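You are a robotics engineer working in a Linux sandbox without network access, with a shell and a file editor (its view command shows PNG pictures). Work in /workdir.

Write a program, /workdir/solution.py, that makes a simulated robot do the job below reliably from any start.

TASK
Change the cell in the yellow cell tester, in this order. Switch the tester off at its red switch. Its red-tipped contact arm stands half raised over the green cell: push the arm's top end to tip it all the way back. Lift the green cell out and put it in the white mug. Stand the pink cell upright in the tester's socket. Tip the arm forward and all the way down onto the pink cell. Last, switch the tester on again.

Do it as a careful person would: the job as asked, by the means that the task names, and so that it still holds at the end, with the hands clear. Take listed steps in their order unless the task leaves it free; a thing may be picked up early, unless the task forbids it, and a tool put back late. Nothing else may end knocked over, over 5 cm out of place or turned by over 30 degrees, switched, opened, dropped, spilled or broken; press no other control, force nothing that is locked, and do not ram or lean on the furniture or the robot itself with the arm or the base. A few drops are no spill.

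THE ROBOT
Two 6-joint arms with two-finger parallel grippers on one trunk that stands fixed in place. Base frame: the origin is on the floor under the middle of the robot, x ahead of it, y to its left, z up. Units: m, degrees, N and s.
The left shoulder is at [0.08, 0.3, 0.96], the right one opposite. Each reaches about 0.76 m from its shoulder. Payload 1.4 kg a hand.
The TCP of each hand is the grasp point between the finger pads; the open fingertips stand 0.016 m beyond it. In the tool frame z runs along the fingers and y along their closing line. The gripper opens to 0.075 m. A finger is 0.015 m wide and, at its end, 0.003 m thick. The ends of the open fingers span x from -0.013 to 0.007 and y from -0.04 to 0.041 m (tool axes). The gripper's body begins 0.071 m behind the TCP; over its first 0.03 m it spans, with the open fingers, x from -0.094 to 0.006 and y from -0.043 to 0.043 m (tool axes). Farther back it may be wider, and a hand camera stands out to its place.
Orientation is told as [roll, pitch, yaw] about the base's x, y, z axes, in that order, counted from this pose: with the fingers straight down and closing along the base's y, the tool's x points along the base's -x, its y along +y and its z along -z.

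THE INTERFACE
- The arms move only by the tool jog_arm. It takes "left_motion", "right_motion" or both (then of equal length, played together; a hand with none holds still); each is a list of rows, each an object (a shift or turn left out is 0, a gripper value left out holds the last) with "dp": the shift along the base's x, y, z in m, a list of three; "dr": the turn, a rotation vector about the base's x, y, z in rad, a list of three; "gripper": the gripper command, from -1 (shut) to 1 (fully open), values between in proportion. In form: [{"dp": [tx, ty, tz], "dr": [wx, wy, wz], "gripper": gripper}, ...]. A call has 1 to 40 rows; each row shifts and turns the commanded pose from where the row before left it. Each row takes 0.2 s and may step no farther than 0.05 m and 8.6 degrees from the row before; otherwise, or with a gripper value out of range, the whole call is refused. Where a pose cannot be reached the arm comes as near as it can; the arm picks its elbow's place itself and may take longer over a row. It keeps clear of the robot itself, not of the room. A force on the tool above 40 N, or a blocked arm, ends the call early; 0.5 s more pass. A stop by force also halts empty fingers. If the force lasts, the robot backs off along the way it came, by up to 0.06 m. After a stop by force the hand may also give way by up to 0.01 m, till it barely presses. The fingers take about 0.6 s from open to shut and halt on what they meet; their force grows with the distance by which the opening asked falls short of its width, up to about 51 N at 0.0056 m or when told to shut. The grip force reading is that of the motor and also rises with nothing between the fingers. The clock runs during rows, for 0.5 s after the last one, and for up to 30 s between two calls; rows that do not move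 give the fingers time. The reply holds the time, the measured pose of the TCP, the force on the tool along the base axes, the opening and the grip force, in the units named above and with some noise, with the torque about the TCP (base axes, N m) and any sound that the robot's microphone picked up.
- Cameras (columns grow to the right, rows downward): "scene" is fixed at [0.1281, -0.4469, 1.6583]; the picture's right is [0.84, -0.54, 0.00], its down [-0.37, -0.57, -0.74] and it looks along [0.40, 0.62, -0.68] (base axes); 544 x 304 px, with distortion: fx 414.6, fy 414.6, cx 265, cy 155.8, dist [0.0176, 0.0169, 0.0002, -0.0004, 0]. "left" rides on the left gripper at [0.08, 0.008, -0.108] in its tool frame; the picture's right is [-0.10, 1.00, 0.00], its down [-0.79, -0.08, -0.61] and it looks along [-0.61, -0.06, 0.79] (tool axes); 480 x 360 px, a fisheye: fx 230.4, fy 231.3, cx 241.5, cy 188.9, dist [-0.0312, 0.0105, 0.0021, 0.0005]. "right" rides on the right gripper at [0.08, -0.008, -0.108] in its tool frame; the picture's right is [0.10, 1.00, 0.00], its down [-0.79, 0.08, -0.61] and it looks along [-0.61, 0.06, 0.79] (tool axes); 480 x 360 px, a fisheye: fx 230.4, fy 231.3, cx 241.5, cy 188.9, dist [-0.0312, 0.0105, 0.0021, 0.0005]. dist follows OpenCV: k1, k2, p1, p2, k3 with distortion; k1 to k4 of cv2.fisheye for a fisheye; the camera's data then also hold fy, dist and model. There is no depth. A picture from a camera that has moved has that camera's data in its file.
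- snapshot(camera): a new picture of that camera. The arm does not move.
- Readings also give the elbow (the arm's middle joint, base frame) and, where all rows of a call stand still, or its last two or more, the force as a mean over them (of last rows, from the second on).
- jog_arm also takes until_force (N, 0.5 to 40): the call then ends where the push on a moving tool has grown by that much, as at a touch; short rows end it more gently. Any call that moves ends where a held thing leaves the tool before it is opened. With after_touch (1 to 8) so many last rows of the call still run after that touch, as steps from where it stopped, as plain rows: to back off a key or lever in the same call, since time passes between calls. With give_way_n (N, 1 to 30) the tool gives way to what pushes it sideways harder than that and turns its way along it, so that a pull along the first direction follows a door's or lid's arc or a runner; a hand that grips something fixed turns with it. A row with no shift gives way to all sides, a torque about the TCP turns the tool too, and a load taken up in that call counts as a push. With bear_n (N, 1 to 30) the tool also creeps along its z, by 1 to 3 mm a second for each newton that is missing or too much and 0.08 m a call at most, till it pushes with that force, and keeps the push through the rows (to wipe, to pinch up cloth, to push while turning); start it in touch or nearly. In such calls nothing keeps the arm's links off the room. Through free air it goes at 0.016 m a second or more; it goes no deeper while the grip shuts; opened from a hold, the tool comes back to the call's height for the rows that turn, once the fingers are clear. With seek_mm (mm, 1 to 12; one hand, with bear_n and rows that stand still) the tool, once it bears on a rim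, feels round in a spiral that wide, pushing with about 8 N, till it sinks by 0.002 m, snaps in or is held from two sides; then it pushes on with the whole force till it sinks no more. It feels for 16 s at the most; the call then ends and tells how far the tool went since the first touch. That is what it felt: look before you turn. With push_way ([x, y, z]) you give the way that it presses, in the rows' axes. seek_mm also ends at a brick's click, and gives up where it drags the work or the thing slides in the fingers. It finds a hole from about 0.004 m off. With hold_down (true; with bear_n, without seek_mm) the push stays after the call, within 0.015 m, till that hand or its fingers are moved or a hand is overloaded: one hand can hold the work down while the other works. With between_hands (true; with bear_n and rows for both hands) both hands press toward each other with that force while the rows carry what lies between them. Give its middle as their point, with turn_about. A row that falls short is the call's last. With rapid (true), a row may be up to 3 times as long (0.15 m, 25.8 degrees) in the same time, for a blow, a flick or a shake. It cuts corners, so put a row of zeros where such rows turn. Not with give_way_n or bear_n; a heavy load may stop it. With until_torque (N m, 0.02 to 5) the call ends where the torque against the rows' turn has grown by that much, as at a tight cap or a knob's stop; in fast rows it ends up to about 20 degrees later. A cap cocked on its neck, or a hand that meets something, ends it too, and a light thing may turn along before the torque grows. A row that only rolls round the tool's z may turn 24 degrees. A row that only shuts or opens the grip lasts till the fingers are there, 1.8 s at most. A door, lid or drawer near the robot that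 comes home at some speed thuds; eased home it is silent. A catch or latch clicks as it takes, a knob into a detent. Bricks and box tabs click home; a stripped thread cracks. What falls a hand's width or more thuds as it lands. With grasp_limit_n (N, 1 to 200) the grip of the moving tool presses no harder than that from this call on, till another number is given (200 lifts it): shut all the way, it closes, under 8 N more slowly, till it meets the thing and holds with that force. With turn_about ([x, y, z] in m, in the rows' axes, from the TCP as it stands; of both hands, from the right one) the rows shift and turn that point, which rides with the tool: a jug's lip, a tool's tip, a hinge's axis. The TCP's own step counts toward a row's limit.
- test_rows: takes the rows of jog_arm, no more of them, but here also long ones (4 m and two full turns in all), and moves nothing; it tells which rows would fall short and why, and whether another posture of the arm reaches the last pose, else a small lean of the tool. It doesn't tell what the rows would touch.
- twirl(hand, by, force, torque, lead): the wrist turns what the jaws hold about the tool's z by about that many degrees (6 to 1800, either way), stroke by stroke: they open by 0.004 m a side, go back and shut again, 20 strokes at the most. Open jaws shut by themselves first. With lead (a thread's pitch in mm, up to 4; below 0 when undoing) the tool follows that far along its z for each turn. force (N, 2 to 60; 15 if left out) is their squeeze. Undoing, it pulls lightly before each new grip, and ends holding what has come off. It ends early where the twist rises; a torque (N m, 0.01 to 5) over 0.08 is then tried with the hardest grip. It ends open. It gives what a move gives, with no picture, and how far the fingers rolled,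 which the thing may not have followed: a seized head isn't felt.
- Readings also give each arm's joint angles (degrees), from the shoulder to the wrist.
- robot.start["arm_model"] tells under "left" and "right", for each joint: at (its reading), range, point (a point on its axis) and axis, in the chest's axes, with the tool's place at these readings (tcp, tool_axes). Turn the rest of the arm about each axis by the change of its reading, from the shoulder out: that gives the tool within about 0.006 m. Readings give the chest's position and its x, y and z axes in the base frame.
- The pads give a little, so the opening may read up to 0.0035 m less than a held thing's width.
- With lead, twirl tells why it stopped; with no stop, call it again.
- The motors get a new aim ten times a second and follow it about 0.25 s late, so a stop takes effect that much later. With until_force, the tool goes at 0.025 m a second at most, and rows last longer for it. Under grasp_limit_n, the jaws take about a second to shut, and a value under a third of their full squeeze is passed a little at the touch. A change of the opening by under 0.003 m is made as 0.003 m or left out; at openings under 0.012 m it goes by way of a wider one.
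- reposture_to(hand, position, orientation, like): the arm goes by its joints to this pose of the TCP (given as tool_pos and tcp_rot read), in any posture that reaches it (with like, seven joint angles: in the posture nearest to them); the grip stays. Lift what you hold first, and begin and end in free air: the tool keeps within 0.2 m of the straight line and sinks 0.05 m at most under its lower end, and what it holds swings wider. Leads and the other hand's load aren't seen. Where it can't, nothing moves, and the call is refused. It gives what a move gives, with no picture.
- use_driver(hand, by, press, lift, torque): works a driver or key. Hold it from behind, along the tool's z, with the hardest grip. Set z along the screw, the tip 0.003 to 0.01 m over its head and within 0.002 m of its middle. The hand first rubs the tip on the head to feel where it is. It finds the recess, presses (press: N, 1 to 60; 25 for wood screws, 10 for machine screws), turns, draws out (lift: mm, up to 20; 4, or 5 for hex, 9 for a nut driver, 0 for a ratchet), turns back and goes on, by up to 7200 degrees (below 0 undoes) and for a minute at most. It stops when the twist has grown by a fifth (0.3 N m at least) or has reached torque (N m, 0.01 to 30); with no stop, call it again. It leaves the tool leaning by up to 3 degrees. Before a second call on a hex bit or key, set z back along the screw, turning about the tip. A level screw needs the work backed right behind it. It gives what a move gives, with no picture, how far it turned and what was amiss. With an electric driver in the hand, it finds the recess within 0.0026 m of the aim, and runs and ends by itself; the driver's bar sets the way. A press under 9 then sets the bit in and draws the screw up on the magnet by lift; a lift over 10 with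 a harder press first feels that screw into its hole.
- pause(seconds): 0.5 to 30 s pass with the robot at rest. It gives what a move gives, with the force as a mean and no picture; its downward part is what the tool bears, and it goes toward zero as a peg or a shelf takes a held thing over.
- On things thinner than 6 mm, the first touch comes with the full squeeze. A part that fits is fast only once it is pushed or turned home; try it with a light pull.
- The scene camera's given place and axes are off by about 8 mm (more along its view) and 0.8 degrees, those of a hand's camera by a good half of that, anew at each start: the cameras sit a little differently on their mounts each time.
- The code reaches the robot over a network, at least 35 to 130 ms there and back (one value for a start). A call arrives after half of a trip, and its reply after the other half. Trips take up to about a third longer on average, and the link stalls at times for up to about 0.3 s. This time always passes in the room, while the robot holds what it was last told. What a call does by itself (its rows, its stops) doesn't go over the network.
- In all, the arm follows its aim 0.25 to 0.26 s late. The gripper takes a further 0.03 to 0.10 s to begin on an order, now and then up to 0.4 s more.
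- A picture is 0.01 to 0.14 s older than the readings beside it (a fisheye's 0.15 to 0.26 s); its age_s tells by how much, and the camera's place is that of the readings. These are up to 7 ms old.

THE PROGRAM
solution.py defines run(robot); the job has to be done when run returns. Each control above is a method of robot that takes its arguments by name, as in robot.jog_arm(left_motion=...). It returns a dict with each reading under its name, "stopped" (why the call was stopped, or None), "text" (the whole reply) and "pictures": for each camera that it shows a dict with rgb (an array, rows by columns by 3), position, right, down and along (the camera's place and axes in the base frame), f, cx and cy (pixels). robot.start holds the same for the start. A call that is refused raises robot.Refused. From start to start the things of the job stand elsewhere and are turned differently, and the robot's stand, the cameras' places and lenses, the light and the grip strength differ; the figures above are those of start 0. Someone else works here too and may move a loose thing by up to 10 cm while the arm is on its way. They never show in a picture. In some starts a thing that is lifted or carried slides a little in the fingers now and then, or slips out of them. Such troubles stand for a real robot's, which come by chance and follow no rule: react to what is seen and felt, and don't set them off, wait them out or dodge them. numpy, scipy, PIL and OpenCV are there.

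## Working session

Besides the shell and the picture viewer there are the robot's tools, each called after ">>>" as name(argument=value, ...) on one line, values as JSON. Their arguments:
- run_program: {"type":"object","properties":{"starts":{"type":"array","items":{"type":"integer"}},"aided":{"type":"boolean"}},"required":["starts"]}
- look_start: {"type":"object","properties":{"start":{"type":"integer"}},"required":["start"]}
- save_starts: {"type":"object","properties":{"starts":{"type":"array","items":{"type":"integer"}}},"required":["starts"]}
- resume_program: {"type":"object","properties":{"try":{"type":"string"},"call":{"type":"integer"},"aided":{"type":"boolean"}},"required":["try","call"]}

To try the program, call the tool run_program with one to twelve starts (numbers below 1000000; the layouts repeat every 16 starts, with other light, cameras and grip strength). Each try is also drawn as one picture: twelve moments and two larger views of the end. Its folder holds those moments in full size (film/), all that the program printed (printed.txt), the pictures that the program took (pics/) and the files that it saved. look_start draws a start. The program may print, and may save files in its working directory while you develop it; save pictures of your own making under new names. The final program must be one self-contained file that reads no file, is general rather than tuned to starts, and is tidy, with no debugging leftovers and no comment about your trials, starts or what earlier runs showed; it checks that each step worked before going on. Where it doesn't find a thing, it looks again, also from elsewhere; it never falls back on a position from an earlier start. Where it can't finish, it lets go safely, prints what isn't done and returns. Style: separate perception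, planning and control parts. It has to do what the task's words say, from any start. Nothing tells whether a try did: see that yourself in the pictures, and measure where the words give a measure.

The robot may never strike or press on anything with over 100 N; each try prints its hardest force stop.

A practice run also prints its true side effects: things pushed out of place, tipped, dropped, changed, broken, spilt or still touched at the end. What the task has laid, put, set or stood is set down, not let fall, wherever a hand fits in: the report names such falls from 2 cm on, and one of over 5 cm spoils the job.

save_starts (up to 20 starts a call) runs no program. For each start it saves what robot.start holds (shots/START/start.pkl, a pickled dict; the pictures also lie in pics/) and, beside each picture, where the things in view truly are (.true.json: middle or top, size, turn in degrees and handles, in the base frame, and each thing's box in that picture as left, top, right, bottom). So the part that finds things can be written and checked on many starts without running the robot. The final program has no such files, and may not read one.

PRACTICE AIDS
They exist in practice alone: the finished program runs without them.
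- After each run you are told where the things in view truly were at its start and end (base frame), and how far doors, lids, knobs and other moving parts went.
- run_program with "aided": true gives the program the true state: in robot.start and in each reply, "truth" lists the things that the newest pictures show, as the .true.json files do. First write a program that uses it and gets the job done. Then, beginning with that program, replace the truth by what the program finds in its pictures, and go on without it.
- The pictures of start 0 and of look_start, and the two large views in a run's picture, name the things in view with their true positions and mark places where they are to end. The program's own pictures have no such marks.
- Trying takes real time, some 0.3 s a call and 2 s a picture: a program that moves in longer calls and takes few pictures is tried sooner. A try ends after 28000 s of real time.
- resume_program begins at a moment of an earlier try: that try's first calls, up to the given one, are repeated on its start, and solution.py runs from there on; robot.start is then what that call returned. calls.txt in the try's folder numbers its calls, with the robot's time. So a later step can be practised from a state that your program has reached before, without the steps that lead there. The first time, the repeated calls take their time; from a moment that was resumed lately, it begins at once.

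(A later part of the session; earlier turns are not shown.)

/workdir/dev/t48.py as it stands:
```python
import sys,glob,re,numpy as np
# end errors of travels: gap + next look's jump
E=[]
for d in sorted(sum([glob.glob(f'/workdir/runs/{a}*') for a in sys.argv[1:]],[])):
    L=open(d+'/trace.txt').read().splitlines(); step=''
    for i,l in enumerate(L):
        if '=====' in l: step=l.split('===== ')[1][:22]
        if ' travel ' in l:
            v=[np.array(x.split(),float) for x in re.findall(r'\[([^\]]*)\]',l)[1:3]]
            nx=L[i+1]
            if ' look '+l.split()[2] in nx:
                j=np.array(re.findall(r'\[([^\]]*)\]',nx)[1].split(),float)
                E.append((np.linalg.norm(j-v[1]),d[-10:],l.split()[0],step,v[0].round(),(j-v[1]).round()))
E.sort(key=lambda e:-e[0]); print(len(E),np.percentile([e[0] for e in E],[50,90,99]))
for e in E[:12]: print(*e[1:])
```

```bash
cd /workdir && python3 dev/t48.py 028_ 2>&1 | tail -30; wc -l src/*.py; cat dev/build.py
```

```text
132 [ 4.47045436  8.61398033 15.43368268]
start69061 [121] switch the tester on [-164.   60.   82.] [ 12.   8. -11.]
start66058 [35] put the green cell in  [-58. -35. 122.] [  3.  -4. -15.]
start69061 [9] switch the tester off [-118.   57.  131.] [ 8. 10. -6.]
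start69061 [69] stand the pink cell in [-28.  -1. 170.] [  1.   7. -11.]
start65057 [22] tip the contact arm ba [-96. -17. 172.] [  4.  -3. -12.]
start69061 [62] stand the pink cell in [-90. 296.  87.] [  6.  -2. -10.]
start71063 [39] put the green cell in  [-63. -10. 134.] [-10.   6.  -3.]
start69061 [55] put the green cell in  [ 18. -78. 152.] [ -0.   0. -12.]
start71063 [78] stand the pink cell in [-106.  -96.  212.] [-8.  2. -8.]
start67059 [21] tip the contact arm ba [-96. -17. 172.] [ 6. -2. -9.]
start64056 [138] switch the tester on [-164.   59.   82.] [ 7.  2. -8.]
start63055 [97] lower the contact arm  [-26.   0. 203.] [-5. -8.  2.]
  204 src/a_model.py
  481 src/b_perception.py
  234 src/c_planning.py
  153 src/d_control.py
  236 src/e_rig.py
  429 src/f_task.py
 1737 total
import sys,glob
src=''.join(open(f).read() for f in sorted(glob.glob('/workdir/src/*.py')))
open('/workdir/main.py','w').write(src)
if len(sys.argv)>1 and sys.argv[1]=='final': open('/workdir/solution.py','w').write(src)
else: open('/workdir/solution.py','w').write(src+open('/workdir/dev/wrap.py').read())
```

```bash
cd /workdir && python3 dev/build.py final && awk 'length>100' solution.py | wc -l && (python3 -m pyflakes solution.py 2>&1 || true) && sed -n 1,470p solution.py
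```

```text
0
python3.13: No module named pyflakes
"""Change the cell in the yellow cell tester.

The hand cameras find the tester, the cells and the mug by fitting their outlines. Every picture
of the tester also tells where the hand truly is, which corrects the arm's own readings. All
planning is done in the work frame: its origin lies on the bench under the tester's socket, x
points to the tester's back, z up. Lengths are in metres.
"""
import copy
import itertools
from collections import namedtuple
from contextlib import suppress
from dataclasses import dataclass, field

import cv2
import numpy as np
from scipy.spatial import ConvexHull
from scipy.spatial.transform import Rotation

# ------------------------------------------------------------------------------------ geometry

MM = 0.001
X, Y, Z = np.eye(3)
FINGERS_DOWN = np.diag([-1.0, 1.0, -1.0])


def unit(v):
    return v / (np.linalg.norm(v, axis=-1, keepdims=True) + 1e-12)


def turn(vector):
    """The rotation matrix of a rotation vector."""
    return cv2.Rodrigues(np.asarray(vector, float))[0]


def turn_vector(matrix):
    return Rotation.from_matrix(matrix).as_rotvec()


def turn_onto(a, b):
    """The shortest rotation that takes direction a to direction b."""
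    axis = np.cross(a, b)
    return turn(unit(axis) * np.arctan2(np.linalg.norm(axis), a @ b))


def squared_up(matrix):
    u, _, vt = np.linalg.svd(matrix)
    return u @ vt


def frame(position=(0, 0, 0), rotation=np.eye(3)):
    pose = np.eye(4)
    pose[:3, :3], pose[:3, 3] = rotation, position
    return pose


def inverse(pose):
    return frame(-pose[:3, :3].T @ pose[:3, 3], pose[:3, :3].T)


def carry(pose, points):
    return np.asarray(points) @ pose[:3, :3].T + pose[:3, 3]


def shifted(pose, shift):
    return frame(pose[:3, 3] + shift, pose[:3, :3])


def withdrawn(tool, length):
    """The tool pose, drawn back along its fingers."""
    return shifted(tool, -length * tool[:3, 2])


def nudged(pose, twist):
    """The pose, shifted and turned a little in its own axes."""
    return pose @ frame(twist[:3], turn(twist[3:]))


def pose_gap(goal, pose):
    return np.r_[goal[:3, 3] - pose[:3, 3], turn_vector(goal[:3, :3] @ pose[:3, :3].T)]


def aim(heading, pitch, roll=0):
    """Tool axes with the fingers raised by pitch from straight down, toward a heading (degrees)."""
    return (turn(Z * np.radians(heading)) @ turn(-Y * np.radians(pitch)) @ FINGERS_DOWN
            @ turn(Z * np.radians(roll)))


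def heading_of(pose):
    """Where the z axis of a pose points, in degrees about the vertical."""
    return np.degrees(np.arctan2(pose[1, 2], pose[0, 2]))


def headed(rotation, heading):
    """Tool axes, swung about the vertical to a heading."""
    return turn(Z * np.radians(heading - heading_of(rotation))) @ rotation


def box(xs, ys, zs):
    return np.array(list(itertools.product(xs, ys, zs)), float)


def drum(radius, heights, sides=24):
    angles = np.linspace(0, 2 * np.pi, sides, endpoint=False)
    return np.array([(radius * np.cos(a), radius * np.sin(a), z) for z in heights for a in angles])


# ------------------------------------------------------------------------- shapes of the things

PANEL = frame(MM * np.array([-91.25, 0, 16.7]), turn(-Y * np.pi / 4))
WEDGE = MM * np.array([(x, y, z) for y in (-69.9, 69.9)
                       for x, z in ((-91.25, 3.5), (-91.25, 16.7), (-45.05, 62.9), (-45.05, 3.5))])
CASE = MM * np.vstack([box((-44, 44.3 - bevel - a), (bevel + b - 69.4, 69.4 - bevel - b), [z])
                       for bevel, z in ((0, 11.9), (0, 47.1), (4, 51.1))
                       for a, b in ((5.65, 0), (0, 5.65))])
LABEL = carry(PANEL, MM * box((7.9, 57.6), (27.1, 54.8), [0.4]))
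DISPLAY = carry(PANEL, MM * box((19.8, 45.85), (-56.95, 11.05), (0, 0.65)))
SWITCH_NUT = carry(PANEL, MM * box((25, 39), (34, 48), (0, 6)))
CASE_TOP, SOCKET_FLOOR, SOCKET_TOP = 0.0511, 0.050, 0.074
COLLAR = drum(16.85 * MM, (CASE_TOP, SOCKET_TOP))
POST = MM * box((31.75, 40.25), (-7.6, 7.6), (51.1, 116))

CELL_RADIUS, CELL_LENGTH = 0.0092, 0.065
CELL = drum(CELL_RADIUS, (0, CELL_LENGTH))
CELL_WRAP = drum(CELL_RADIUS, (0.0012, 0.0645))
MUG_RADIUS, MUG_WALL, MUG_FLOOR, MUG_HEIGHT = 0.040, 0.005, 0.005, 0.096
MUG = drum(MUG_RADIUS, (0.005, MUG_HEIGHT), 36)
SOLIDS = {"mug": MUG, "green": CELL, "pink": CELL, "blue": CELL}  # cells are named by their colour
SEATED = frame(SOCKET_FLOOR * Z)
END_FOR_END = frame(CELL_LENGTH * Z, turn(X * np.pi))


def is_seated(foot):
    return np.abs(foot[:3, 3] - SOCKET_FLOOR * Z).max() < 0.004 and foot[2, 2] > 0.98


def is_lying(foot):
    return foot[2, 2] < 0.5


def lying(middle, heading):
    """The foot of a cell that lies with its top toward a heading."""
    return frame(middle, aim(heading, 90)) @ frame(-CELL_LENGTH / 2 * Z)


class Hinged(namedtuple("Hinged", "pivot shape low high")):
    """A part that turns about y. At angle 0 it points at the robot, at 90 degrees upward."""

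    def pose(self, angle):
        return frame(self.pivot, turn(Y * np.radians(angle)))

    def at(self, angle):
        return carry(self.pose(angle), self.shape)

    def point(self, angle, radius):
        return carry(self.pose(angle), -radius * X)

    def rise(self, angle):
        """The way its end moves as the angle grows."""
        return self.pose(angle)[:3, 2]


LEVER_OFF, LEVER_ON = 23.0, 67.0
LEVER = Hinged(MM * np.array([-68, 41, 39]), MM * box((-27.5, -8.3), (-5.6, 5.6), (-3, 3)),
               LEVER_OFF, LEVER_ON)
CONTACT_DOWN, CONTACT_BACK = 0.0, 100.0
CONTACT = Hinged(MM * np.array([36, 0, 122]), MM * box((-66.2, 3.4), (-8.3, 8.3), (-1.5, 2.9)),
                 CONTACT_DOWN, CONTACT_BACK)
HINGES = {"lever": LEVER, "contact": CONTACT}

# The hand in the tool frame. A finger's y counts from its gripping face.
WIDE_OPEN = 0.075
FINGER_OUTLINE = MM * np.array([
    (-56.2, 2.6, -45), (-29.5, 0.9, -12), (-5.8, 0, 15.1), (7, 0, 15.1), (7, 2.7, 15.1),
    (7, 4.5, 6), (7, 6.1, -4), (7, 8.8, -15), (7, 14.4, -28), (7, 19.4, -40), (7, 23.4, -50),
    (7, 23.5, -70)])
FINGER_SECTIONS = MM * np.array([  # z, far x, thickness
    (-68, -80, 23.5), (-50, -61, 23.4), (-28, -43, 14.4), (-12, -29.5, 8.2), (16, -6, 2.8)])
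FINGER_NEAR = 0.007
FINGERTIP = np.array([0.0005, 0, 0.015])
PALM = MM * box((-94, 10), (-45, 45), (-101, -66))
MOTOR_AXIS, MOTOR_RADIUS, MOTOR_SPAN = -0.043 * X, 0.033, (-0.27, -0.1)
CAMERA_RADIUS = 0.022


def both_fingers(points, opening):
    finger = points + Y * opening / 2
    return finger, finger * [1, -1, 1]


def called(name):
    return name if name == "mug" else f"{name} cell"


@dataclass
class Bench:
    """The angles of the tester's moving parts, and the poses of the feet of the loose things."""
    lever: float = LEVER_ON
    contact: float = (CONTACT_DOWN + CONTACT_BACK) / 2
    things: dict = field(default_factory=dict)


class Setback(Exception):
    """Something did not go as planned; the step may be tried again."""


# ---------------------------------------------------------------------------------- perception

GAMMA = 1.8  # outlines are located in roughly linear light, where blur does not shift them
ANY_EDGE = np.zeros(3)
EDGE_TINT = {  # RGB weights under which a thing is brighter than what surrounds it
    "yellow": np.array([0.5, 0.5, -1]), "black": -np.ones(3) / 3, "white": np.ones(3) / 3,
    "red": X - Y, "pink": X - Y, "green": Y - X}
HUES = {  # hue, its tolerance, least saturation
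    "yellow": (44, 14, 0.58), "red": (4, 14, 0.55), "pink": (337, 18, 0.3),
    "green": (150, 24, 0.45), "blue": (228, 16, 0.62), "cyan": (180, 25, 0.15),
    "greenish": (150, 30, 0.2), "mat": (208, 16, 0.2)}
WORKSPACE = np.array([(-0.25, -0.4), (0.15, 0.5)])  # where things are looked for

Part = namedtuple("Part", "points tint convex", defaults=(None, True))
Part.__doc__ = "A solid in a picture. Without a tint it only hides what lies behind it."
Fit = namedtuple("Fit", "values agreeing share")
Fit.__doc__ = "What a fit has found, and the number and share of outline points that agree."
NO_FIT = Fit(None, 0, 0)


def worth(fit):
    return fit.agreeing * fit.share ** 2


class View:
    """A picture of a hand's fisheye camera, and the place that it is believed to be taken from."""

    def __init__(self, picture):
        rgb = picture["rgb"].astype(np.float32)
        self.light = 255 * (rgb / 255) ** GAMMA
        self.focal = np.array([picture["f"], picture["fy"]])
        self.centre = np.array([picture["cx"], picture["cy"]])
        self.lens = np.r_[picture["dist"][::-1], 1]
        self.pose = frame(picture["position"],
                          squared_up(np.c_[picture["right"], picture["down"], picture["along"]]))
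        height, width = rgb.shape[:2]
        rows, columns = np.mgrid[:height, :width]
        self.hidden = np.ones((height, width), np.uint8)
        off_axis = np.hypot(columns - self.centre[0], rows - self.centre[1]) / self.focal[0]
        self.hidden[3:-3, 3:-3] = off_axis[3:-3, 3:-3] > 1.0
        gripper_grey = rgb[-50:-10, width // 2 - 50:width // 2 + 50].mean((0, 1)) + 2
        balanced = rgb * (gripper_grey.mean() / gripper_grey) / 255
        self.hsv = cv2.cvtColor(cv2.GaussianBlur(balanced, (0, 0), 0.7), cv2.COLOR_RGB2HSV)

    def local(self, points):
        return (points - self.pose[:3, 3]) @ self.pose[:3, :3]

    def project(self, points):
        p = self.local(points)
        radius = np.hypot(p[..., 0], p[..., 1]) + 1e-12
        angle = np.arctan2(radius, p[..., 2])
        scale = angle * np.polyval(self.lens, angle ** 2) / radius
        return p[..., :2] * scale[..., None] * self.focal + self.centre

    def ray(self, pixels):
        flat = (np.asarray(pixels, float) - self.centre) / self.focal
        angle = bent = np.linalg.norm(flat, axis=-1, keepdims=True)
        for _ in range(5):
            angle = bent / np.polyval(self.lens, angle ** 2)
        return np.concatenate([unit(flat) * np.sin(angle), np.cos(angle)], -1) @ self.pose[:3, :3].T

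    def likeness(self, colour):
        """How much each pixel looks like a colour, from 0 to 1."""
        hue, saturation, value = np.moveaxis(self.hsv, -1, 0)
        if colour == "mug":
            return np.clip((0.32 - saturation) / 0.08, 0, 1) * np.clip((value - 0.25) / 0.08, 0, 1)
        middle, tolerance, least = HUES[colour]
        off = np.abs((hue - middle + 180) % 360 - 180)
        return (np.clip((tolerance - off) / 6 + 0.5, 0, 1) * np.clip((value - 0.08) / 0.06, 0, 1)
                * np.clip((saturation - least) / 0.12 + 0.5, 0, 1))

    def only(self, colour):
        """The same view, white where it shows a colour and black elsewhere."""
        view = copy.copy(self)
        view.light = cv2.GaussianBlur(np.dstack([60 * self.likeness(colour)] * 3), (0, 0), 0.8)
        return view

    def outline(self, part):
        """The corners of a part's outline (as indices), and the pixels along each of its sides."""
        p = self.local(part.points)
        axis = unit(p.mean(0))
        across = unit(np.cross(axis, [0.01, 1, 0.02]))
        flat = np.c_[p @ across, p @ np.cross(axis, across)] / np.maximum(p @ axis, 1e-3)[:, None]
        flat = flat.astype(np.float32)
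        if part.convex:
            corners = cv2.convexHull(flat, returnPoints=False).ravel()
        else:
            corners = np.arange(len(p))[::1 if cv2.contourArea(flat, True) > 0 else -1]
        start, end = part.points[corners], part.points[np.roll(corners, -1)]
        along = np.linspace(0, 1, 9)[:, None]
        return corners, self.project(start[:, None] + along * (end - start)[:, None])

    def cover(self, part, mask, margin=2):
        """Paint a part into a mask."""
        if (self.local(part.points)[:, 2] > 0).any():
            polygon = np.round(self.outline(part)[1].reshape(-1, 2)).astype(np.int32)
            cv2.fillPoly(mask, [polygon], 1)
            if margin:
                cv2.polylines(mask, [polygon], True, 1, 2 * margin)
        return mask

    def behind(self, parts):
        """The same view, in which these parts hide what they cover."""
        view = copy.copy(self)
        view.hidden = self.hidden.copy()
        for part in parts:
            view.cover(part, view.hidden)
        return view


def look_up(image, pixels):
    index = np.clip(np.round(pixels).astype(int), 0, np.array(image.shape[1::-1]) - 1)
    return image[index[..., 1], index[..., 0]]


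class Edges:
    """Points on the visible outlines of parts (listed front to back), each matched with an edge."""

    def __init__(self, view, parts, reach, spacing=3.5):
        self.view = view
        hidden, samples, first = view.hidden.copy(), [np.zeros((0, 6))], 0
        for part in parts:
            if part.tint is not None:
                samples.append(self._sample(part, hidden, spacing) + [first, first, 0, 0, 0, 0])
            view.cover(part, hidden)
            first += len(part.points)
        samples = np.vstack(samples)
        self.start, self.end = samples[:, :2].T.astype(int)
        self.along, tints = samples[:, 2:3], samples[:, 3:]
        pixels = self._pixels(parts)
        tangent = unit(self._pixels(parts, 0.01) - pixels)
        self.normal = np.c_[tangent[:, 1], -tangent[:, 0]]
        offset, self.weight = self._search(pixels, tangent, tints, reach)
        self.found = pixels + offset[:, None] * self.normal
        points = np.vstack([part.points for part in parts])[self.start]
        depth = np.linalg.norm(view.local(points), axis=1)
        self.leeway = np.maximum(1, 0.5 * MM * view.focal[0] / depth)  # pixels

    def _sample(self, part, hidden, spacing):
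        corners, sides = self.view.outline(part)
        steps = np.diff(sides, axis=1)
        length = np.r_[0, np.cumsum(np.linalg.norm(steps, axis=2))]
        place = np.interp(np.arange(spacing / 2, length[-1], spacing), length,
                          np.arange(len(length)) / steps.shape[1])
        side = np.minimum(place.astype(int), len(corners) - 1)
        start, end, along = corners[side], np.roll(corners, -1)[side], (place - side)[:, None]
        pixels = self.view.project(part.points[start] * (1 - along) + part.points[end] * along)
        keep = look_up(hidden, pixels) == 0
        sharp = (unit(steps[:, 0]) * np.roll(unit(steps[:, -1]), 1, 0)).sum(1) < 0.8
        if part.convex and sharp.any():
            keep &= np.linalg.norm(pixels[:, None] - sides[sharp, 0], axis=2).min(1) > 2
        return np.c_[start, end, along, np.tile(part.tint, (len(side), 1))][keep]

    def _pixels(self, parts, ahead=0.0):
        points, along = np.vstack([part.points for part in parts]), self.along + ahead
        return self.view.project(points[self.start] * (1 - along) + points[self.end] * along)

    def _search(self, pixels, tangent, tints, reach):
        if not len(pixels):
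            return np.zeros(0), np.zeros(0)
        offsets = np.arange(-reach - 1.5, reach + 1.6, 0.5)
        line = pixels[:, None] + offsets[:, None] * self.normal[:, None]
        profile = np.mean([cv2.remap(self.view.light, (line + s * tangent[:, None]).astype("f4"),
                                     None, cv2.INTER_LINEAR) for s in (-1.3, 0, 1.3)], axis=0)
        drop = (profile[:, :-4] + profile[:, 1:-3] - profile[:, 3:-1] - profile[:, 4:]) / 3
        drop = np.where(tints.any(1)[:, None], np.einsum("nsc,nc->ns", drop, tints),
                        np.linalg.norm(drop, axis=2) / np.sqrt(3))
        before, here, after, offsets = drop[:, :-2], drop[:, 1:-1], drop[:, 2:], offsets[3:-3]
        merit = (here >= before) * (here > after) * here * np.exp(-0.8 * (offsets / reach) ** 2)
        best = np.arange(len(pixels)), merit.argmax(1)
        bend = np.minimum(before[best] - 2 * here[best] + after[best], -1e-6)
        grain = 0.25 * np.sqrt(profile.mean((1, 2)) + 4)
        weight = np.clip(here[best] / grain - 1, 0, 2) / 2 * (merit[best] > 0)
        offset = offsets[best[1]] + 0.25 * (before[best] - after[best]) / bend
        return np.where(weight > 0, offset, 0), weight

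    def misfit(self, parts):
        return ((self._pixels(parts) - self.found) * self.normal).sum(1)


def fit_outlines(views, shape, spread, reaches=(6, 4, 3, 2, 2), start=None):
    """The values (about 0, within spread) for which shape(values) best matches the views' edges."""
    stiffness = np.asarray(spread, float) ** -2
    values = np.zeros(len(spread)) if start is None else np.array(start, float)
    for reach in reaches:
        edges = [Edges(view, shape(values), reach) for view in views]
        weight = np.concatenate([e.weight for e in edges])
        misfit, *probed = [np.concatenate([e.misfit(parts) for e in edges]) for parts in
                           map(shape, np.vstack([values, values + 1e-5 * np.eye(len(values))]))]
        slope = (np.array(probed) - misfit) / 1e-5
        step = np.zeros(len(values))
        for scale in (reach / 2, reach / 3, reach / 4, reach / 4):
            pull = slope * weight / (1 + ((misfit + step @ slope) / scale) ** 2) ** 2
            step = -np.linalg.solve(pull @ slope.T + np.diag(stiffness),
                                    pull @ misfit + stiffness * values)
        values = values + step
    leeway = np.concatenate([e.leeway for e in edges])
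    agreeing = int(((weight > 0) & (np.abs(misfit + step @ slope) < leeway)).sum())
    return Fit(values, agreeing, agreeing / max(len(weight), 1))


def moved(parts, pose):
    return [part._replace(points=carry(pose, part.points)) for part in parts]


def hand_parts(tool, opening):
    """The solids of a hand, for hiding what lies behind them."""
    fingers = [Part(f, None, False) for f in both_fingers(FINGER_OUTLINE, opening)]
    return moved(fingers + [Part(PALM)], tool)


def tester_parts(bench, contact):
    yellow, black = EDGE_TINT["yellow"], EDGE_TINT["black"]
    seated = [Part(drum(CELL_RADIUS, (SOCKET_TOP, SOCKET_FLOOR + CELL_LENGTH)), EDGE_TINT[colour])
              for colour, foot in bench.things.items() if is_seated(foot)]
    return [Part(LEVER.at(bench.lever)), Part(LABEL, -yellow), Part(DISPLAY, -yellow),
            Part(WEDGE, yellow), Part(CONTACT.at(contact), EDGE_TINT["red"]), *seated,
            Part(COLLAR, black), Part(POST, black), Part(CASE, yellow)]


def fit_mount(views, told):
    """The camera's true place on its hand, from the outlines of the open fingers."""
    fingers = [Part(f, ANY_EDGE, False) for f in both_fingers(FINGER_OUTLINE, WIDE_OPEN)]
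    for view in views:
        view.pose = told
        view.cover(Part(PALM), view.hidden, margin=24)

    def shape(twist):
        return moved(fingers, told @ inverse(nudged(told, twist)))

    spread, best = np.array([0.004, 0.004, 0.008]), Fit(np.zeros(6), 0, 0)
    starts = box(*[np.arange(-3, 4) * 0.005] * 2, np.arange(-3, 4) * 0.009)
    for start in sorted(starts, key=lambda s: np.linalg.norm(s / spread)):
        fit = fit_outlines(views, shape, np.r_[spread, [0.004] * 3], (8, 6, 4, 3, 2, 2),
                           np.r_[start, 0, 0, 0])
        best = max(best, fit, key=worth)
        if best.share > 0.84:
            break
    return nudged(told, best.values), best.share > 0.72


def fit_hand(view, tool, bench, spread=(0.004, 0.02), reaches=(7, 5, 3, 2, 2)):
    """The true pose of a hand that is believed to be at tool, from its view of the tester."""
    def shape(values):
        return moved(tester_parts(bench, bench.contact + values[6]),
                     tool @ inverse(nudged(tool, values[:6])))

    fit = fit_outlines([view], shape, np.r_[np.repeat(spread, 3), 2.0], reaches)
    return fit._replace(values=nudged(tool, fit.values[:6]))


def track_tester(view, tool, bench):
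    """As fit_hand, but with ever wider tries till one fits well. None if none does."""
    best, believed = fit_hand(view, tool, bench), view.pose
    for x, y in itertools.product((0, 0.009, -0.009, 0.018, -0.018), (0, 0.009, -0.009)):
        if best.share > 0.8:
            break
        guess = tool @ frame((x, y, 0))
        view.pose = guess @ inverse(tool) @ believed
        fit = fit_hand(view, guess, bench, (0.008, 0.025), (14, 10, 7, 5, 3, 2, 2))
        best = max(best, fit, key=worth)
    view.pose = believed
    return best if best.share > 0.65 and worth(best) > 30 else None
```

```bash
cd /workdir && sed -n 470,1075p solution.py
```

```text
def search_tester(view, tool, bench):
    """As fit_hand, but wherever the tester stands in the view. None if it is not there."""
    yellow = ((view.likeness("yellow") > 0.5) & (view.hidden == 0)).astype(np.uint8)
    yellow = cv2.morphologyEx(yellow, cv2.MORPH_CLOSE, np.ones((5, 5), np.uint8))
    contours = cv2.findContours(yellow, cv2.RETR_EXTERNAL, cv2.CHAIN_APPROX_SIMPLE)[0]
    believed, mount, best = view.pose, inverse(tool) @ view.pose, NO_FIT
    middle = np.vstack([WEDGE, CASE]).mean(0)
    for contour in sorted(contours, key=cv2.contourArea, reverse=True)[:3]:
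        blob = cv2.fillConvexPoly(np.zeros_like(yellow), cv2.convexHull(contour), 1) > view.hidden
        if blob.sum() < 400:
            break
        for heading in (0, -8, 8, -18, 18, -30, 30):
            view.pose = frame(rotation=turn(Z * np.radians(heading))) @ believed
            sight = view.ray(np.argwhere(blob).mean(0)[::-1])
            view.pose[:3, 3] = middle - 0.3 * sight
            for _ in range(4):
                model = view.cover(Part(np.vstack([WEDGE, CASE])), np.zeros_like(yellow), 0)
                seen = np.argwhere(model > view.hidden)
                if len(seen):
                    line = middle - view.pose[:3, 3]
                    swing = turn_onto(view.ray(seen.mean(0)[::-1]), sight)
                    view.pose[:3, 3] = middle - swing @ line * np.sqrt(len(seen) / blob.sum())
            fit = fit_hand(view, view.pose @ inverse(mount), bench, (0.03, 0.08),
                           (10, 8, 6, 5, 4, 3, 2, 2))
            best = max(best, fit, key=worth)
            if best.share > 0.8:
                break
        if best.share > 0.8:
            break
    view.pose = believed
    return best if best.agreeing >= 60 and best.share >= 0.55 else None


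def colour_share(view, likeness, points):
    """For each row of points, the mean likeness at the visible ones and how many those are."""
    pixels = view.project(points)
    visible = look_up(view.hidden, pixels) == 0
    return ((look_up(likeness, pixels) * visible).sum(-1) / np.maximum(visible.sum(-1), 1),
            visible.mean(-1))


def search_upright(view, colour, radius, height, spots, in_sight):
    """The spot where an upright cylinder stands out most by its colour, and by how much."""
    likeness = view.likeness(colour)
    side = unit(np.cross(spots - view.pose[:3, 3], Z))[:, None]
    ahead = np.cross(Z, side)
    gap = 0.004 + 0.1 * radius

    def score(pattern):
        x, y, z = np.hsplit(pattern, 3)
        return colour_share(view, likeness, spots[:, None] + x * side + y * ahead + z * Z)

    levels = np.linspace(0.05, 0.9, 6) * height
    inside, visible = score(np.vstack([box(np.array([-0.6, 0, 0.6]) * radius, [0], levels),
                                       [(0, -radius, 0.08 * height)]]))
    outside, _ = score(np.vstack([box((-radius - gap, radius + gap), [0], levels),
                                  box((-radius / 2, 0, radius / 2), [radius], [height + gap]),
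                                  box((-radius / 2, 0, radius / 2), [-radius], [-gap])]))
    merit = (inside - outside) * np.minimum(visible / in_sight, 1)
    return spots[merit.argmax()], merit.max()


def fit_solid(views, colour, placed, spread, hiding=(), start=None):
    """Fit the solid placed(values): first to the patch of its colour, then closely to any edge."""
    def shape(tint):
        return lambda values: [*hiding, Part(placed(values), tint)]

    rough = fit_outlines([view.only(colour) for view in views], shape(EDGE_TINT["white"]), spread,
                         (7, 5, 3), start)
    depth = np.linalg.norm(views[0].local(placed(rough.values)).mean(0))
    bias = min(2 * MM * views[0].focal[0] / depth, 4)  # pixels by which the patch may mislead
    fine = fit_outlines(views, shape(ANY_EDGE), spread, [*np.arange(bias, 1.7, -1), 1.5, 1.5],
                        rough.values)
    return fine._replace(share=min(fine.share, 0.5 + rough.share))


def find_upright(view, colour, near=None):
    """The fit of the pose in which the mug or a cell stands on the bench, or None."""
    solid, pitch = (MUG, 0.008) if colour == "mug" else (CELL_WRAP, 0.004)

    def fit_at(spot):
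        in_front = np.linalg.norm(view.pose[:2, 3]) < np.linalg.norm(view.pose[:2, 3] - spot[:2])
        fit = fit_solid([view], colour, lambda shift: solid + spot + shift, (0.008, 0.008, 0.002),
                        [Part(np.vstack([WEDGE, CASE]))] * int(in_front))
        return fit._replace(values=frame(spot + fit.values))

    if near is None:
        spots = box(*[np.arange(low, high, pitch) for low, high in WORKSPACE.T], [0])
    else:
        near = near[:3, 3] * [1, 1, 0]
        spots = near + box(*[np.arange(-0.024, 0.025, pitch / 2)] * 2, [0])
    spot, merit = search_upright(view, colour, solid[:, 0].max(), solid[:, 2].max(), spots,
                                 0.7 if near is None else 0.3)
    if merit < (0.5 if near is None else 0.25):
        return None
    fit = max(map(fit_at, [spot] if near is None else [spot, near]), key=worth)
    return fit if fit.share > 0.65 and fit.agreeing > 12 else None


def find_lying(view, colour, near=None):
    """The fit of the pose in which a fallen cell lies on the bench or on the tester, or None."""
    patches = ((view.likeness(colour) > 0.5) & (view.hidden == 0)).astype(np.uint8)
    _, _, stats, centres = cv2.connectedComponentsWithStats(patches)
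    camera, best = view.pose[:3, 3], NO_FIT
    supports = ((0, *WORKSPACE), (CASE_TOP, CASE.min(0)[:2], CASE.max(0)[:2]))
    headings = range(0, 180, 30) if near is None else [heading_of(near)]
    for centre, (level, low, high) in itertools.product(centres[1:][stats[1:, -1] > 50], supports):
        sight = view.ray(centre)
        middle = camera + sight * (level + CELL_RADIUS - camera[2]) / min(sight[2], -1e-3)
        if (middle[:2] < low).any() or (middle[:2] > high).any():
            continue
        for heading in headings:
            def foot(values):
                return lying(middle + values[:3], heading + np.degrees(values[3]))

            fit = fit_solid([view], colour, lambda v: carry(foot(v), CELL_WRAP),
                            (0.01, 0.01, 0.002 if near is None else 0.008, 0.3))
            best = max(best, fit._replace(values=foot(fit.values)), key=worth)
    return best if best.share > 0.7 and best.agreeing > 12 else None


def slide_seen(view, colour, foot):
    """About how far a cell has slid toward its foot, from where its colour ends; 0 if hardly."""
    slides = MM * np.arange(-12, 31)
    toward = CELL_RADIUS * unit(carry(inverse(foot), view.pose[:3, 3]) * [1, 1, 0])
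    heights = (MM * np.r_[7, 5, 3, -1, -3, -5] - slides[:, None])[..., None] * Z
    probes = carry(foot, [turn(side * Z) @ toward + heights for side in (-0.5, 0, 0.5)])
    colours = look_up(view.likeness(colour), view.project(probes)).max(0)
    slide = slides[np.argmax(colours @ [1, 1, 1, -1, -1, -1] - 20 * abs(slides))]
    return slide if abs(slide) > 0.002 else 0.0


def fit_held(views, colour, tool, load):
    """The pose in the tool frame of a cell's foot, which was at load but may have slid; or None."""
    slide = -slide_seen(views[0], colour, tool @ load) * load[:3, 2]

    def foot(values):
        return frame(values[:3], turn(np.r_[values[3:], 0])) @ shifted(load, slide)

    best = NO_FIT
    for swing, back in itertools.product((0, 0.2, -0.2, 0.4, -0.4), (0, 1)[:1 + slide.any()]):
        fit = fit_solid(views, colour, lambda values: carry(tool @ foot(values), CELL_WRAP),
                        (0.006, 0.0015, 0.006, 0.03, 0.15), start=np.r_[-back * slide, 0, swing])
        best = max(best, fit, key=worth)
        if best.share > 0.88:
            break
    return foot(best.values) if best.share > 0.65 and best.agreeing > 20 else None


def polarised(view, colour, tool, load):
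    """The true foot of a held cell that is seen end on: only its bottom has its colour."""
    ends = [load, load @ END_FOR_END]
    near, far = sorted(ends, key=lambda end: view.local((tool @ end)[:3, 3])[2])
    face = carry(tool @ near, drum(0.004, [0]))
    return near if colour_share(view, view.likeness(colour), face)[0] > 0.6 else far


def socket_holds(view, colour):
    """Whether a cell of that colour stands in the socket; None if the place is hidden."""
    points = box((-0.003, 0.003), (-0.003, 0.003), np.linspace(0.08, 0.105, 6))
    share, visible = colour_share(view, view.likeness(colour), points)
    return bool(share > 0.4) if visible > 0.3 else None


def mug_holds(view, mug, colour):
    """Whether a view from above shows a cell of that colour inside the mug."""
    mouth = Part(carry(mug, drum(MUG_RADIUS - MUG_WALL, [MUG_HEIGHT])))
    inside = view.cover(mouth, np.zeros_like(view.hidden), 0) > view.hidden
    return view.likeness(colour)[inside].sum() > 40


def find_thing(views, name, may_lie):
    """The best fit of the pose of a loose thing's foot, wherever the views show it; or None."""
    if name in ("green", "pink") and any(socket_holds(view, name) for view in views):
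        return Fit(SEATED, np.inf, 1)

    def merit(fit):
        axis = carry(fit.values, np.linspace(0.1, 0.9, 9)[:, None] * CELL_LENGTH * Z)
        return worth(fit) * sum(np.prod(colour_share(v, v.likeness(name), axis)) for v in views)

    fits = [find(view, name) for view in views for find in (find_upright, find_lying)[:1 + may_lie]]
    return max(filter(None, fits), key=merit, default=None)


def bare_spots(views):
    """The spots on the front strip of the bench round which the views show nothing but its mat."""
    spots = box((-0.125, -0.1), np.arange(-0.36, 0.37, 0.04), [0])
    patches = spots[:, None] + np.vstack([drum(radius, [0], 20) for radius in (0.008, 0.02, 0.032)])
    bare = [np.prod(colour_share(view, view.likeness("mat"), patches), 0) for view in views]
    return spots[np.max(bare, 0) > 0.95]


def find_angle(views, part):
    """The angle at which a red hinged part stands, or None."""
    angles = np.arange(part.low - 2, part.high + 3, 2.0)
    strip = box(np.linspace(0.3, 0.95, 9) * part.shape[:, 0].min(), (-0.003, 0.003), [0])
    points = np.array([carry(part.pose(angle), strip) for angle in angles])
    shares, visible = np.swapaxes([colour_share(v, v.likeness("red"), points) for v in views], 0, 1)
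    redness = (shares * visible).sum(0) / np.maximum(visible.sum(0), 0.6)

    def shape(values):
        return [Part(part.at(values[0]), EDGE_TINT["red"])]

    best = max((fit_outlines(views, shape, [360.0], (4, 3, 2, 2), [angle]) for angle in
                angles[redness > max(0.55, redness.max() - 0.25)]), key=worth, default=NO_FIT)
    return float(np.clip(best.values[0], part.low, part.high)) if best.agreeing > 8 else None


def display_is_lit(view):
    """Whether the tester's display shows figures; None if it is hidden."""
    points = carry(PANEL, MM * box(np.linspace(26, 40, 12), np.linspace(-50, 4, 40), [0.5]))
    bright = (view.likeness("cyan") * (view.hsv[..., 2] > 0.4)).astype(np.float32)
    share, visible = colour_share(view, bright, points)
    return share > 0.08 if visible > 0.6 else None


# ------------------------------------------------------------------------------------ planning

ELBOW, STRETCHED = 2, np.radians(27)
LEVERAGE = np.array([0.55, 0.55, 0.4, 0.25, 0.25, 0.25])  # metres of travel for a radian of a joint
ROOMY, WIDE = 0.018, 0.04  # the clearance that a hand likes to keep at work, and on its way
STANDOFF, RETREAT = 0.07, 0.045  # how far back along its fingers a hand comes in, and goes out
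HOVER = 0.045  # the same for a hand that comes from above
STAGING = 0.025 * Z - 0.03 * X  # a long carry may end well off, so it is aimed high and short
GRASP_OPENING = 0.046


class Linkage:
    """An arm's joints. Its true tool pose in the work frame is base @ reading @ wrist."""

    def __init__(self, start, side):
        model = start["arm_model"][side]
        chest = frame(start["chest position"], np.transpose(start["chest axes"]))
        self.used = np.linalg.norm(model["axis"], axis=1) > 0.5
        self.rest = np.radians(model["at"])[self.used]
        self.low, self.high = np.radians(model["range"])[self.used].T
        self.points = carry(chest, model["point"])[self.used]
        self.axes = unit(np.array(model["axis"])[self.used] @ chest[:3, :3].T)
        self.rest_tool = chest @ frame(model["tcp"], squared_up(np.transpose(model["tool_axes"])))
        self.base, self.wrist = np.eye(4), np.eye(4)

    def forward(self, joints, point=np.zeros(3)):
        """The tool's pose, and how a point of the tool shifts and turns with each joint."""
        pose, points, axes = self.base, [], []
        for on_axis, axis, angle in zip(self.points, self.axes, joints - self.rest):
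            points.append(carry(pose, on_axis))
            axes.append(pose[:3, :3] @ axis)
            rotation = turn(axis * angle)
            pose = pose @ frame(on_axis - rotation @ on_axis, rotation)
        tool = pose @ self.rest_tool @ self.wrist
        return tool, np.c_[np.cross(axes, carry(tool, point) - points), axes].T

    def tool(self, joints):
        return self.forward(joints)[0]

    def reading(self, joints):
        return inverse(self.base) @ self.tool(joints) @ inverse(self.wrist)

    def solve(self, goal, joints):
        """The joints that give a tool pose, starting from the given ones; None if out of reach."""
        weight = np.repeat([1, 0.2], 3)
        for _ in range(30):
            tool, jacobian = self.forward(joints)
            gap, jacobian = pose_gap(goal, tool) * weight, jacobian * weight[:, None]
            if np.linalg.norm(gap) < 2e-5:
                return joints
            step = np.linalg.solve(jacobian.T @ jacobian + 2e-5 * np.eye(6), jacobian.T @ gap)
            joints = np.clip(joints + step / max(1, np.abs(step).max() / 0.35), self.low, self.high)
        return None

    def slack(self, goal):
        """How many degrees the joints stay from their ends at a pose; below 0 if out of reach."""
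        joints = self.solve(goal, self.rest)
        if joints is None:
            return -1.0
        margins = np.r_[joints - self.low, self.high - joints, joints[ELBOW] - STRETCHED]
        return np.degrees(margins.min())

    def calibrate(self, joints, tool):
        """Take note that these joints truly give this tool pose."""
        believed = self.tool(joints)
        self.base = shifted(self.base, tool[:3, 3] - believed[:3, 3])
        self.wrist = frame(rotation=squared_up((self.wrist @ inverse(believed) @ tool)[:3, :3]))

    def heading_to(self, point):
        x, y, _ = point - carry(self.base, self.points[0])
        return np.degrees(np.arctan2(y, x))


def spaced(low, high, pitch):
    return np.linspace(low, high, int((high - low) / pitch) + 2)


def finger_cloud(opening):
    z, far, thick = FINGER_SECTIONS.T
    finger = np.vstack([
        box(spaced(np.interp(level, z, far), FINGER_NEAR, 0.004 + 0.12 * (z[-1] - level)),
< truncated lines 299-305 >
...s all over a hand and the cell that it holds, in the tool frame."""
    (x0, y0, z0), (x1, y1, z1) = PALM.min(0), PALM.max(0)
    camera = mount[:3, 3] - 0.009 * mount[:3, 2]
    solids = [finger_cloud(opening), box(spaced(x0, x1, 0.015), spaced(y0, y1, 0.015), (z0, z1)),
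              drum(MOTOR_RADIUS, np.linspace(*MOTOR_SPAN, 6), 12) + MOTOR_AXIS,
              camera + CAMERA_RADIUS * unit(box(*[(-1, 0, 1)] * 3)),
              np.linspace(camera, [x1, 0, camera[2] - 0.012], 8)]
    if load is not None:
        solids.append(carry(load, drum(CELL_RADIUS, np.linspace(0, CELL_LENGTH, 8), 10)))
    return np.vstack(solids)


def faces(solid, swell=0.0):
    return np.unique(ConvexHull(solid).equations.round(5), axis=0) - [0, 0, 0, swell]


def distance(points, planes):
    """How far points are at least from a convex solid; below 0 inside it."""
    return (points @ planes[:, :3].T + planes[:, 3]).max(-1)


class Obstacles:
    """The bench and what stands on it, but for the things that the hand is meant to touch."""

    def __init__(self, bench, hands, but=()):
        solids = {"wedge": WEDGE, "case": CASE, "nut": SWITCH_NUT, "collar": COLLAR, "post": POST,
                  "lever": LEVER.at(bench.lever), "contact": CONTACT.at(bench.contact),
                  **{name: carry(foot, SOLIDS[name]) for name, foot in bench.things.items()}}
        self.solids = [faces(solid) for name, solid in solids.items() if name not in but]
        self.solids += [faces(hand, 0.025) for hand in hands]
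        if "bench" not in but:
            self.solids.append(np.array([[*Z, 0]]))

    def room(self, tool, cloud):
        points = carry(tool, cloud)
        return min(distance(points, planes).min() for planes in self.solids)


def rate(linkage, poses, cloud, obstacles, roomy=ROOMY):
    """How well a hand can take up poses: at best 2, and 0 if it cannot."""
    room = min(obstacles.room(tool, cloud) for tool in poses)
    slack = min(linkage.slack(tool) for tool in poses) if room > 0.002 else -1
    return min(room / roomy, 1) + min(slack / 12, 1) if slack > 1 else 0


def best_of(options, rating):
    """Of (cost, option) pairs, the option whose rating exceeds its cost by most."""
    best, merit = None, -np.inf
    for cost, option in sorted(options, key=lambda pair: pair[0]):
        if 2 - cost <= merit:
            break
        value = rating(option)
        if value and value - cost > merit:
            best, merit = option, value - cost
    if best is None:
        raise Setback("no hand can get there")
    return best


def plan_route(linkage, start, goal, cloud, obstacles):
    """Joint positions that lead round the obstacles from the joints start to the joints goal."""
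    ends = [linkage.tool(joints) for joints in (start, goal)]
    end_room = [obstacles.room(tool, cloud) - MM for tool in ends]

    def rating(path):
        """How well a path keeps a roomy and a wide berth, both of which taper toward its ends."""
        misses = np.zeros(2)
        for a, b in zip([start, *path], path):
            for joints in np.linspace(a, b, int(np.linalg.norm((b - a) * LEVERAGE) / 0.015) + 2):
                tool = linkage.tool(joints)
                tapered = [room + np.linalg.norm(tool[:3, 3] - end[:3, 3]) * np.array([0.25, 0.4])
                           for room, end in zip(end_room, ends)]
                berths = np.min([(ROOMY, WIDE), *tapered], 0)
                misses = np.maximum(misses, berths - obstacles.room(tool, cloud))
        return 2 - misses @ (3, 1) / WIDE if misses[0] < ROOMY / 2 else 0

    options = [(0, [goal])]
    for size, way in itertools.product((0.04, 0.08, 0.13), (Z, 0.7 * (Z - X), 0.2 * Z - X)):
        leave, arrive = (linkage.solve(shifted(tool, size * way), joints)
                         for tool, joints in zip(ends, (start, goal)))
        options += [(size * (1 + len(vias)), vias + [goal])
                    for vias in ([leave], [arrive], [leave, arrive])
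                    if all(via is not None and via[ELBOW] > STRETCHED for via in vias)]
    return best_of(options, rating)


def stances(heading, pitch, swing=30, cost=0.0, roll=0):
    """Tool axes round a preferred heading and pitch, each with a cost."""
    return [(cost + abs(h) / 80 + abs(p - pitch) / 50, aim(heading + h, p, roll))
            for h in range(-swing, swing + 1, 10) for p in range(20, 91, 5)]


def lookout(target, rotation, mount, reach, aside=0.0):
    """The tool pose whose camera has a target in the clear, short of the fingertips or aside."""
    sight = unit(np.array([-0.27, aside, 1]))
    return frame(target - rotation @ (mount[:3, 3] + reach * sight), rotation)


def touching(part, angle, radius, rotation, way):
    """The pose in which shut fingertips that come along way just meet a hinged part."""
    tool = frame(part.point(angle, radius) - rotation @ FINGERTIP, rotation)
    backs = np.arange(0.04, 0, -0.0005)
    points = carry(tool, finger_cloud(0)) - backs[:, None, None] * way
    meets = distance(points, faces(part.at(angle))).min(1) < 0
    return shifted(tool, -backs[meets.argmax() if meets.any() else -1] * way)


def stroke(part, start, upward, radius, rotation, straight=False):
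    """The poses in which shut fingertips run up to a hinged part and push it to one of its ends."""
    end, sense = (part.high, 1) if upward else (part.low, -1)
    angles = np.linspace(start, end, int(abs(end - start) / 15) + 2)
    ways = [sense * part.rise(angles.mean() if straight else a) for a in angles]
    poses = [touching(part, a, radius, rotation, way) for a, way in zip(angles, ways)]
    return [shifted(poses[0], -0.009 * ways[0]), *poses], ways[-1]


def over_standing(foot, depth, rotation):
    """The tool pose that spans a standing cell at a depth below its top."""
    return frame(carry(foot, (CELL_LENGTH - depth) * Z), rotation)


def over_lying(foot, depth, pitch):
    """The same for a lying cell, with the fingers raised by pitch toward its top."""
    rotation = aim(heading_of(foot), pitch)
    tips = (finger_cloud(0) @ rotation.T)[:, 2].min()
    return shifted(over_standing(foot, depth, rotation), (0.003 - CELL_RADIUS - tips) * Z)


def resting(load, rotation, spot, upright=True):
    """The tool pose, about as rotation, in which a held cell stands or lies on a spot."""
    axis = rotation @ load[:3, 2]
    rotation = turn_onto(axis, Z if upright else unit(axis * [1, 1, 0])) @ rotation
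    cell = carry(load, CELL) @ rotation.T
    return frame(spot - np.r_[cell.mean(0)[:2], cell[:, 2].min()], rotation)


def lowest_in_mug(mug, rotation, cloud, margin=0.0025):
    """The lowest pose, straight down from above, for a hand that brings a cell into the mug."""
    points, ahead = cloud @ rotation.T, unit(rotation[:3, 2] * [1, 1, 0])
    offsets = np.arange(-0.01, 0.025, 0.001)[:, None] * ahead
    radius = np.linalg.norm((points + offsets[:, None])[..., :2], axis=2)
    over_rim = np.abs(radius - MUG_RADIUS + MUG_WALL / 2) < MUG_WALL / 2 + margin
    bottom = np.where(over_rim, MUG_HEIGHT + margin / 2, MUG_FLOOR)
    heights = (bottom - points[:, 2]).max(1)
    middle = int(np.median(np.flatnonzero(heights < heights.min() + 0.0005)))
    return frame(mug[:3, 3] * [1, 1, 0] + offsets[middle] + heights[middle] * Z, rotation)

# ------------------------------------------------------------------------------------- control

FAST, SLOW, CREEP = 0.2, 0.08, 0.035  # m/s
LIGHT, MODERATE, FIRM = 5, 25, 200  # limits of the grip in N; the last is no limit
FRICTION = np.radians([0.38, 0.8, 0.5, 0.45, 0.4, 0.4])  # how far a joint trails its aim, at first
BACKLASH = np.radians([0.14, 0.02, 0.02, 0.02, 0.02, 0.02])  # how far it trails its motor
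SLIP = np.radians([0.4, 0.15, 0.15, 0.15, 0.15, 0.15])  # how unsure a small step of a joint is
REVERSAL = np.radians(0.08)
STILL = {"dp": [0, 0, 0]}


def within(across, height, angle):
    """A tolerance for a pose, from millimetres and degrees."""
    return np.r_[MM * np.array([across, across, height]), np.radians([angle] * 3)]


class Arm:
    """Drives one soft arm: each joint is led by as much as it has been found to trail."""

    def __init__(self, robot, side):
        self.robot, self.side = robot, side
        self.linkage = Linkage(robot.start, side)
        self.mount = None
        self.holds, self.load = None, None  # a held cell's colour, and its foot in the tool frame
        self.lead = np.array([-FRICTION, FRICTION])
        self.joints = self.linkage.rest
        self.read(robot.start)
        self.aim, self.command = self.motors, self.linkage.reading(self.motors)

    @property
    def tool(self):
        return self.linkage.tool(self.joints)

    def cloud(self, opening=None):
        return hand_cloud(self.opening if opening is None else opening, self.mount, self.load)

    def read(self, reply):
        def value(name):
            return np.array(reply[f"{self.side}_{name}"])

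        rotation = Rotation.from_euler("xyz", value("tcp_rot"), degrees=True).as_matrix()
        reading = frame(value("tool_pos"), rotation @ FINGERS_DOWN)
        rough = np.radians(value("joint angles"))[self.linkage.used]
        fine = self.linkage.solve(self.linkage.base @ reading @ self.linkage.wrist, rough)
        self.motors = rough if fine is None else fine
        self.joints = np.clip(self.joints, self.motors - BACKLASH, self.motors + BACKLASH)
        self.opening = float(value("opening"))
        self.force = self.linkage.base[:3, :3] @ value("wrist_force")

    def jog(self, rows, **options):
        for first in range(0, len(rows), 40):
            reply = self.robot.jog_arm(**{f"{self.side}_motion": rows[first:first + 40]}, **options)
            self.read(reply)
            stop = reply["stopped"] or next((key for key in reply if "out of reach" in key), None)
            if stop:
                self.aim, self.command = self.motors, self.linkage.reading(self.motors)
            self.check_hold()
            if stop:
                raise Setback(f"the {self.side} arm was stopped ({stop})")

    def check_hold(self):
        if self.holds and not 1.4 * CELL_RADIUS < self.opening < 2.3 * CELL_RADIUS:
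            lost, self.holds, self.load = self.holds, None, None
            raise Setback(f"the {lost} cell is not in the hand")

    def send(self, aims):
        rows = []
        for self.aim in aims:
            pose = self.linkage.reading(self.aim)
            gap, self.command = pose_gap(pose, self.command), pose
            count = int(max(np.linalg.norm(gap[:3]) / 0.045, np.linalg.norm(gap[3:]) / 0.14)) + 1
            rows += [{"dp": (gap[:3] / count).tolist(), "dr": (gap[3:] / count).tolist()}] * count
        self.jog(rows + [STILL])

    def grip(self, opening, force=MODERATE):
        if abs(opening - self.opening) > 0.0015:
            wait = [STILL] * (6 if force == LIGHT else 1)
            self.jog([{"gripper": 2 * opening / WIDE_OPEN - 1}] + wait, grasp_limit_n=force)

    def release(self, opening):
        self.holds = self.load = None
        self.grip(opening)

    def follow(self, path, speed, free=True):
        """Go through joint positions. Where the way is free, learn from where the joints end."""
        path = np.array([self.joints, *path])
        length = np.r_[0, np.cumsum(np.linalg.norm(np.diff(path, axis=0) * LEVERAGE, axis=1))]
        time = np.linspace(0, 1, int(1.5 * length[-1] / (0.2 * speed)) + 2)
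        places = length[-1] * time ** 2 * (3 - 2 * time)
        steps = np.array([np.interp(places, length, joint) for joint in path.T]).T
        way, turning, aims = np.zeros(6), self.joints, []
        for before, after in zip(steps, steps[1:]):
            way = np.clip(way + (after - before) / REVERSAL, -1, 1)
            turning = np.where((after - before) * (before - turning) < 0, before, turning)
            aims.append(after + ((1 - way) * self.lead[0] + (1 + way) * self.lead[1]) / 2)
        self.joints = turning  # a joint takes up its backlash from where it last turns back
        self.send(aims)
        if free:
            short = np.clip(path[-1] - self.joints, -0.02, 0.02)
            self.lead += 0.6 * short * np.clip([0.6 - 0.4 * way, 0.6 + 0.4 * way], 0, 1)

    def joints_for(self, goal, near=None):
        joints = self.linkage.solve(goal, self.joints if near is None else near)
        if joints is None:
            raise Setback(f"a pose is out of the {self.side} arm's reach")
        return joints

    def slide(self, poses, speed=SLOW, free=True):
        """Move the tool through poses along straight lines."""
        path, start = [self.joints], self.tool
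        for goal in poses:
            gap = pose_gap(goal, start)
            for part in np.linspace(0, 1, int(np.linalg.norm(gap[:3]) / 0.012) + 2)[1:, None] * gap:
                pose = frame(start[:3, 3] + part[:3], turn(part[3:]) @ start[:3, :3])
                path.append(self.joints_for(pose, path[-1]))
            start = goal
        self.follow(path[1:], speed, free)

    def settle(self, goal, tolerance, point=np.zeros(3)):
        """Bring a point of the tool within tolerance, each time by the joints that promise most."""
        lead = self.lead.copy()  # what small steps teach does not hold for long ones
        for _ in range(7):
            tool, jacobian = self.linkage.forward(self.joints, point)
            gap = pose_gap(goal @ frame(point), tool @ frame(point)) / tolerance
            if np.abs(gap).max() < 1:
                break
            options = []
            for chosen in list(itertools.product((0, 1), repeat=6))[1:]:
                effect = jacobian / tolerance[:, None] * chosen
                step = np.linalg.solve(effect.T @ effect + 100 * np.eye(6), effect.T @ gap)
                miss = np.sum((gap - effect @ step) ** 2) + np.sum((effect * SLIP) ** 2)
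                options.append((miss, step))
            self.follow([self.joints + min(options, key=lambda option: option[0])[1]], CREEP)
        self.lead = lead

    def press(self, goal, way, most):
        """Push along way till the tool is at the goal, stalls there or bears most newtons more."""
        target, force, before = self.joints_for(goal), self.force, np.inf
        for _ in range(8):
            gap = pose_gap(goal, self.tool)[:3]
            short = gap @ way
            stalled = before - 0.0003 < short < 0.004
            if short < 0.0015 or stalled or (force - self.force) @ way > most:
                return
            before = short
            self.send([self.aim + (target - self.joints) * min(0.8, 0.005 / np.linalg.norm(gap))])

    def rise(self):
        """Get out from among things, upward as far as the arm reaches."""
        for shift in (0.07 * Z, 0.04 * Z - 0.02 * X, -0.03 * X):
            if self.linkage.slack(shifted(self.tool, shift)) > 0:
                return self.slide([shifted(self.tool, shift)], free=False)

# ---------------------------------------------------------------------- eyes and arms together
```

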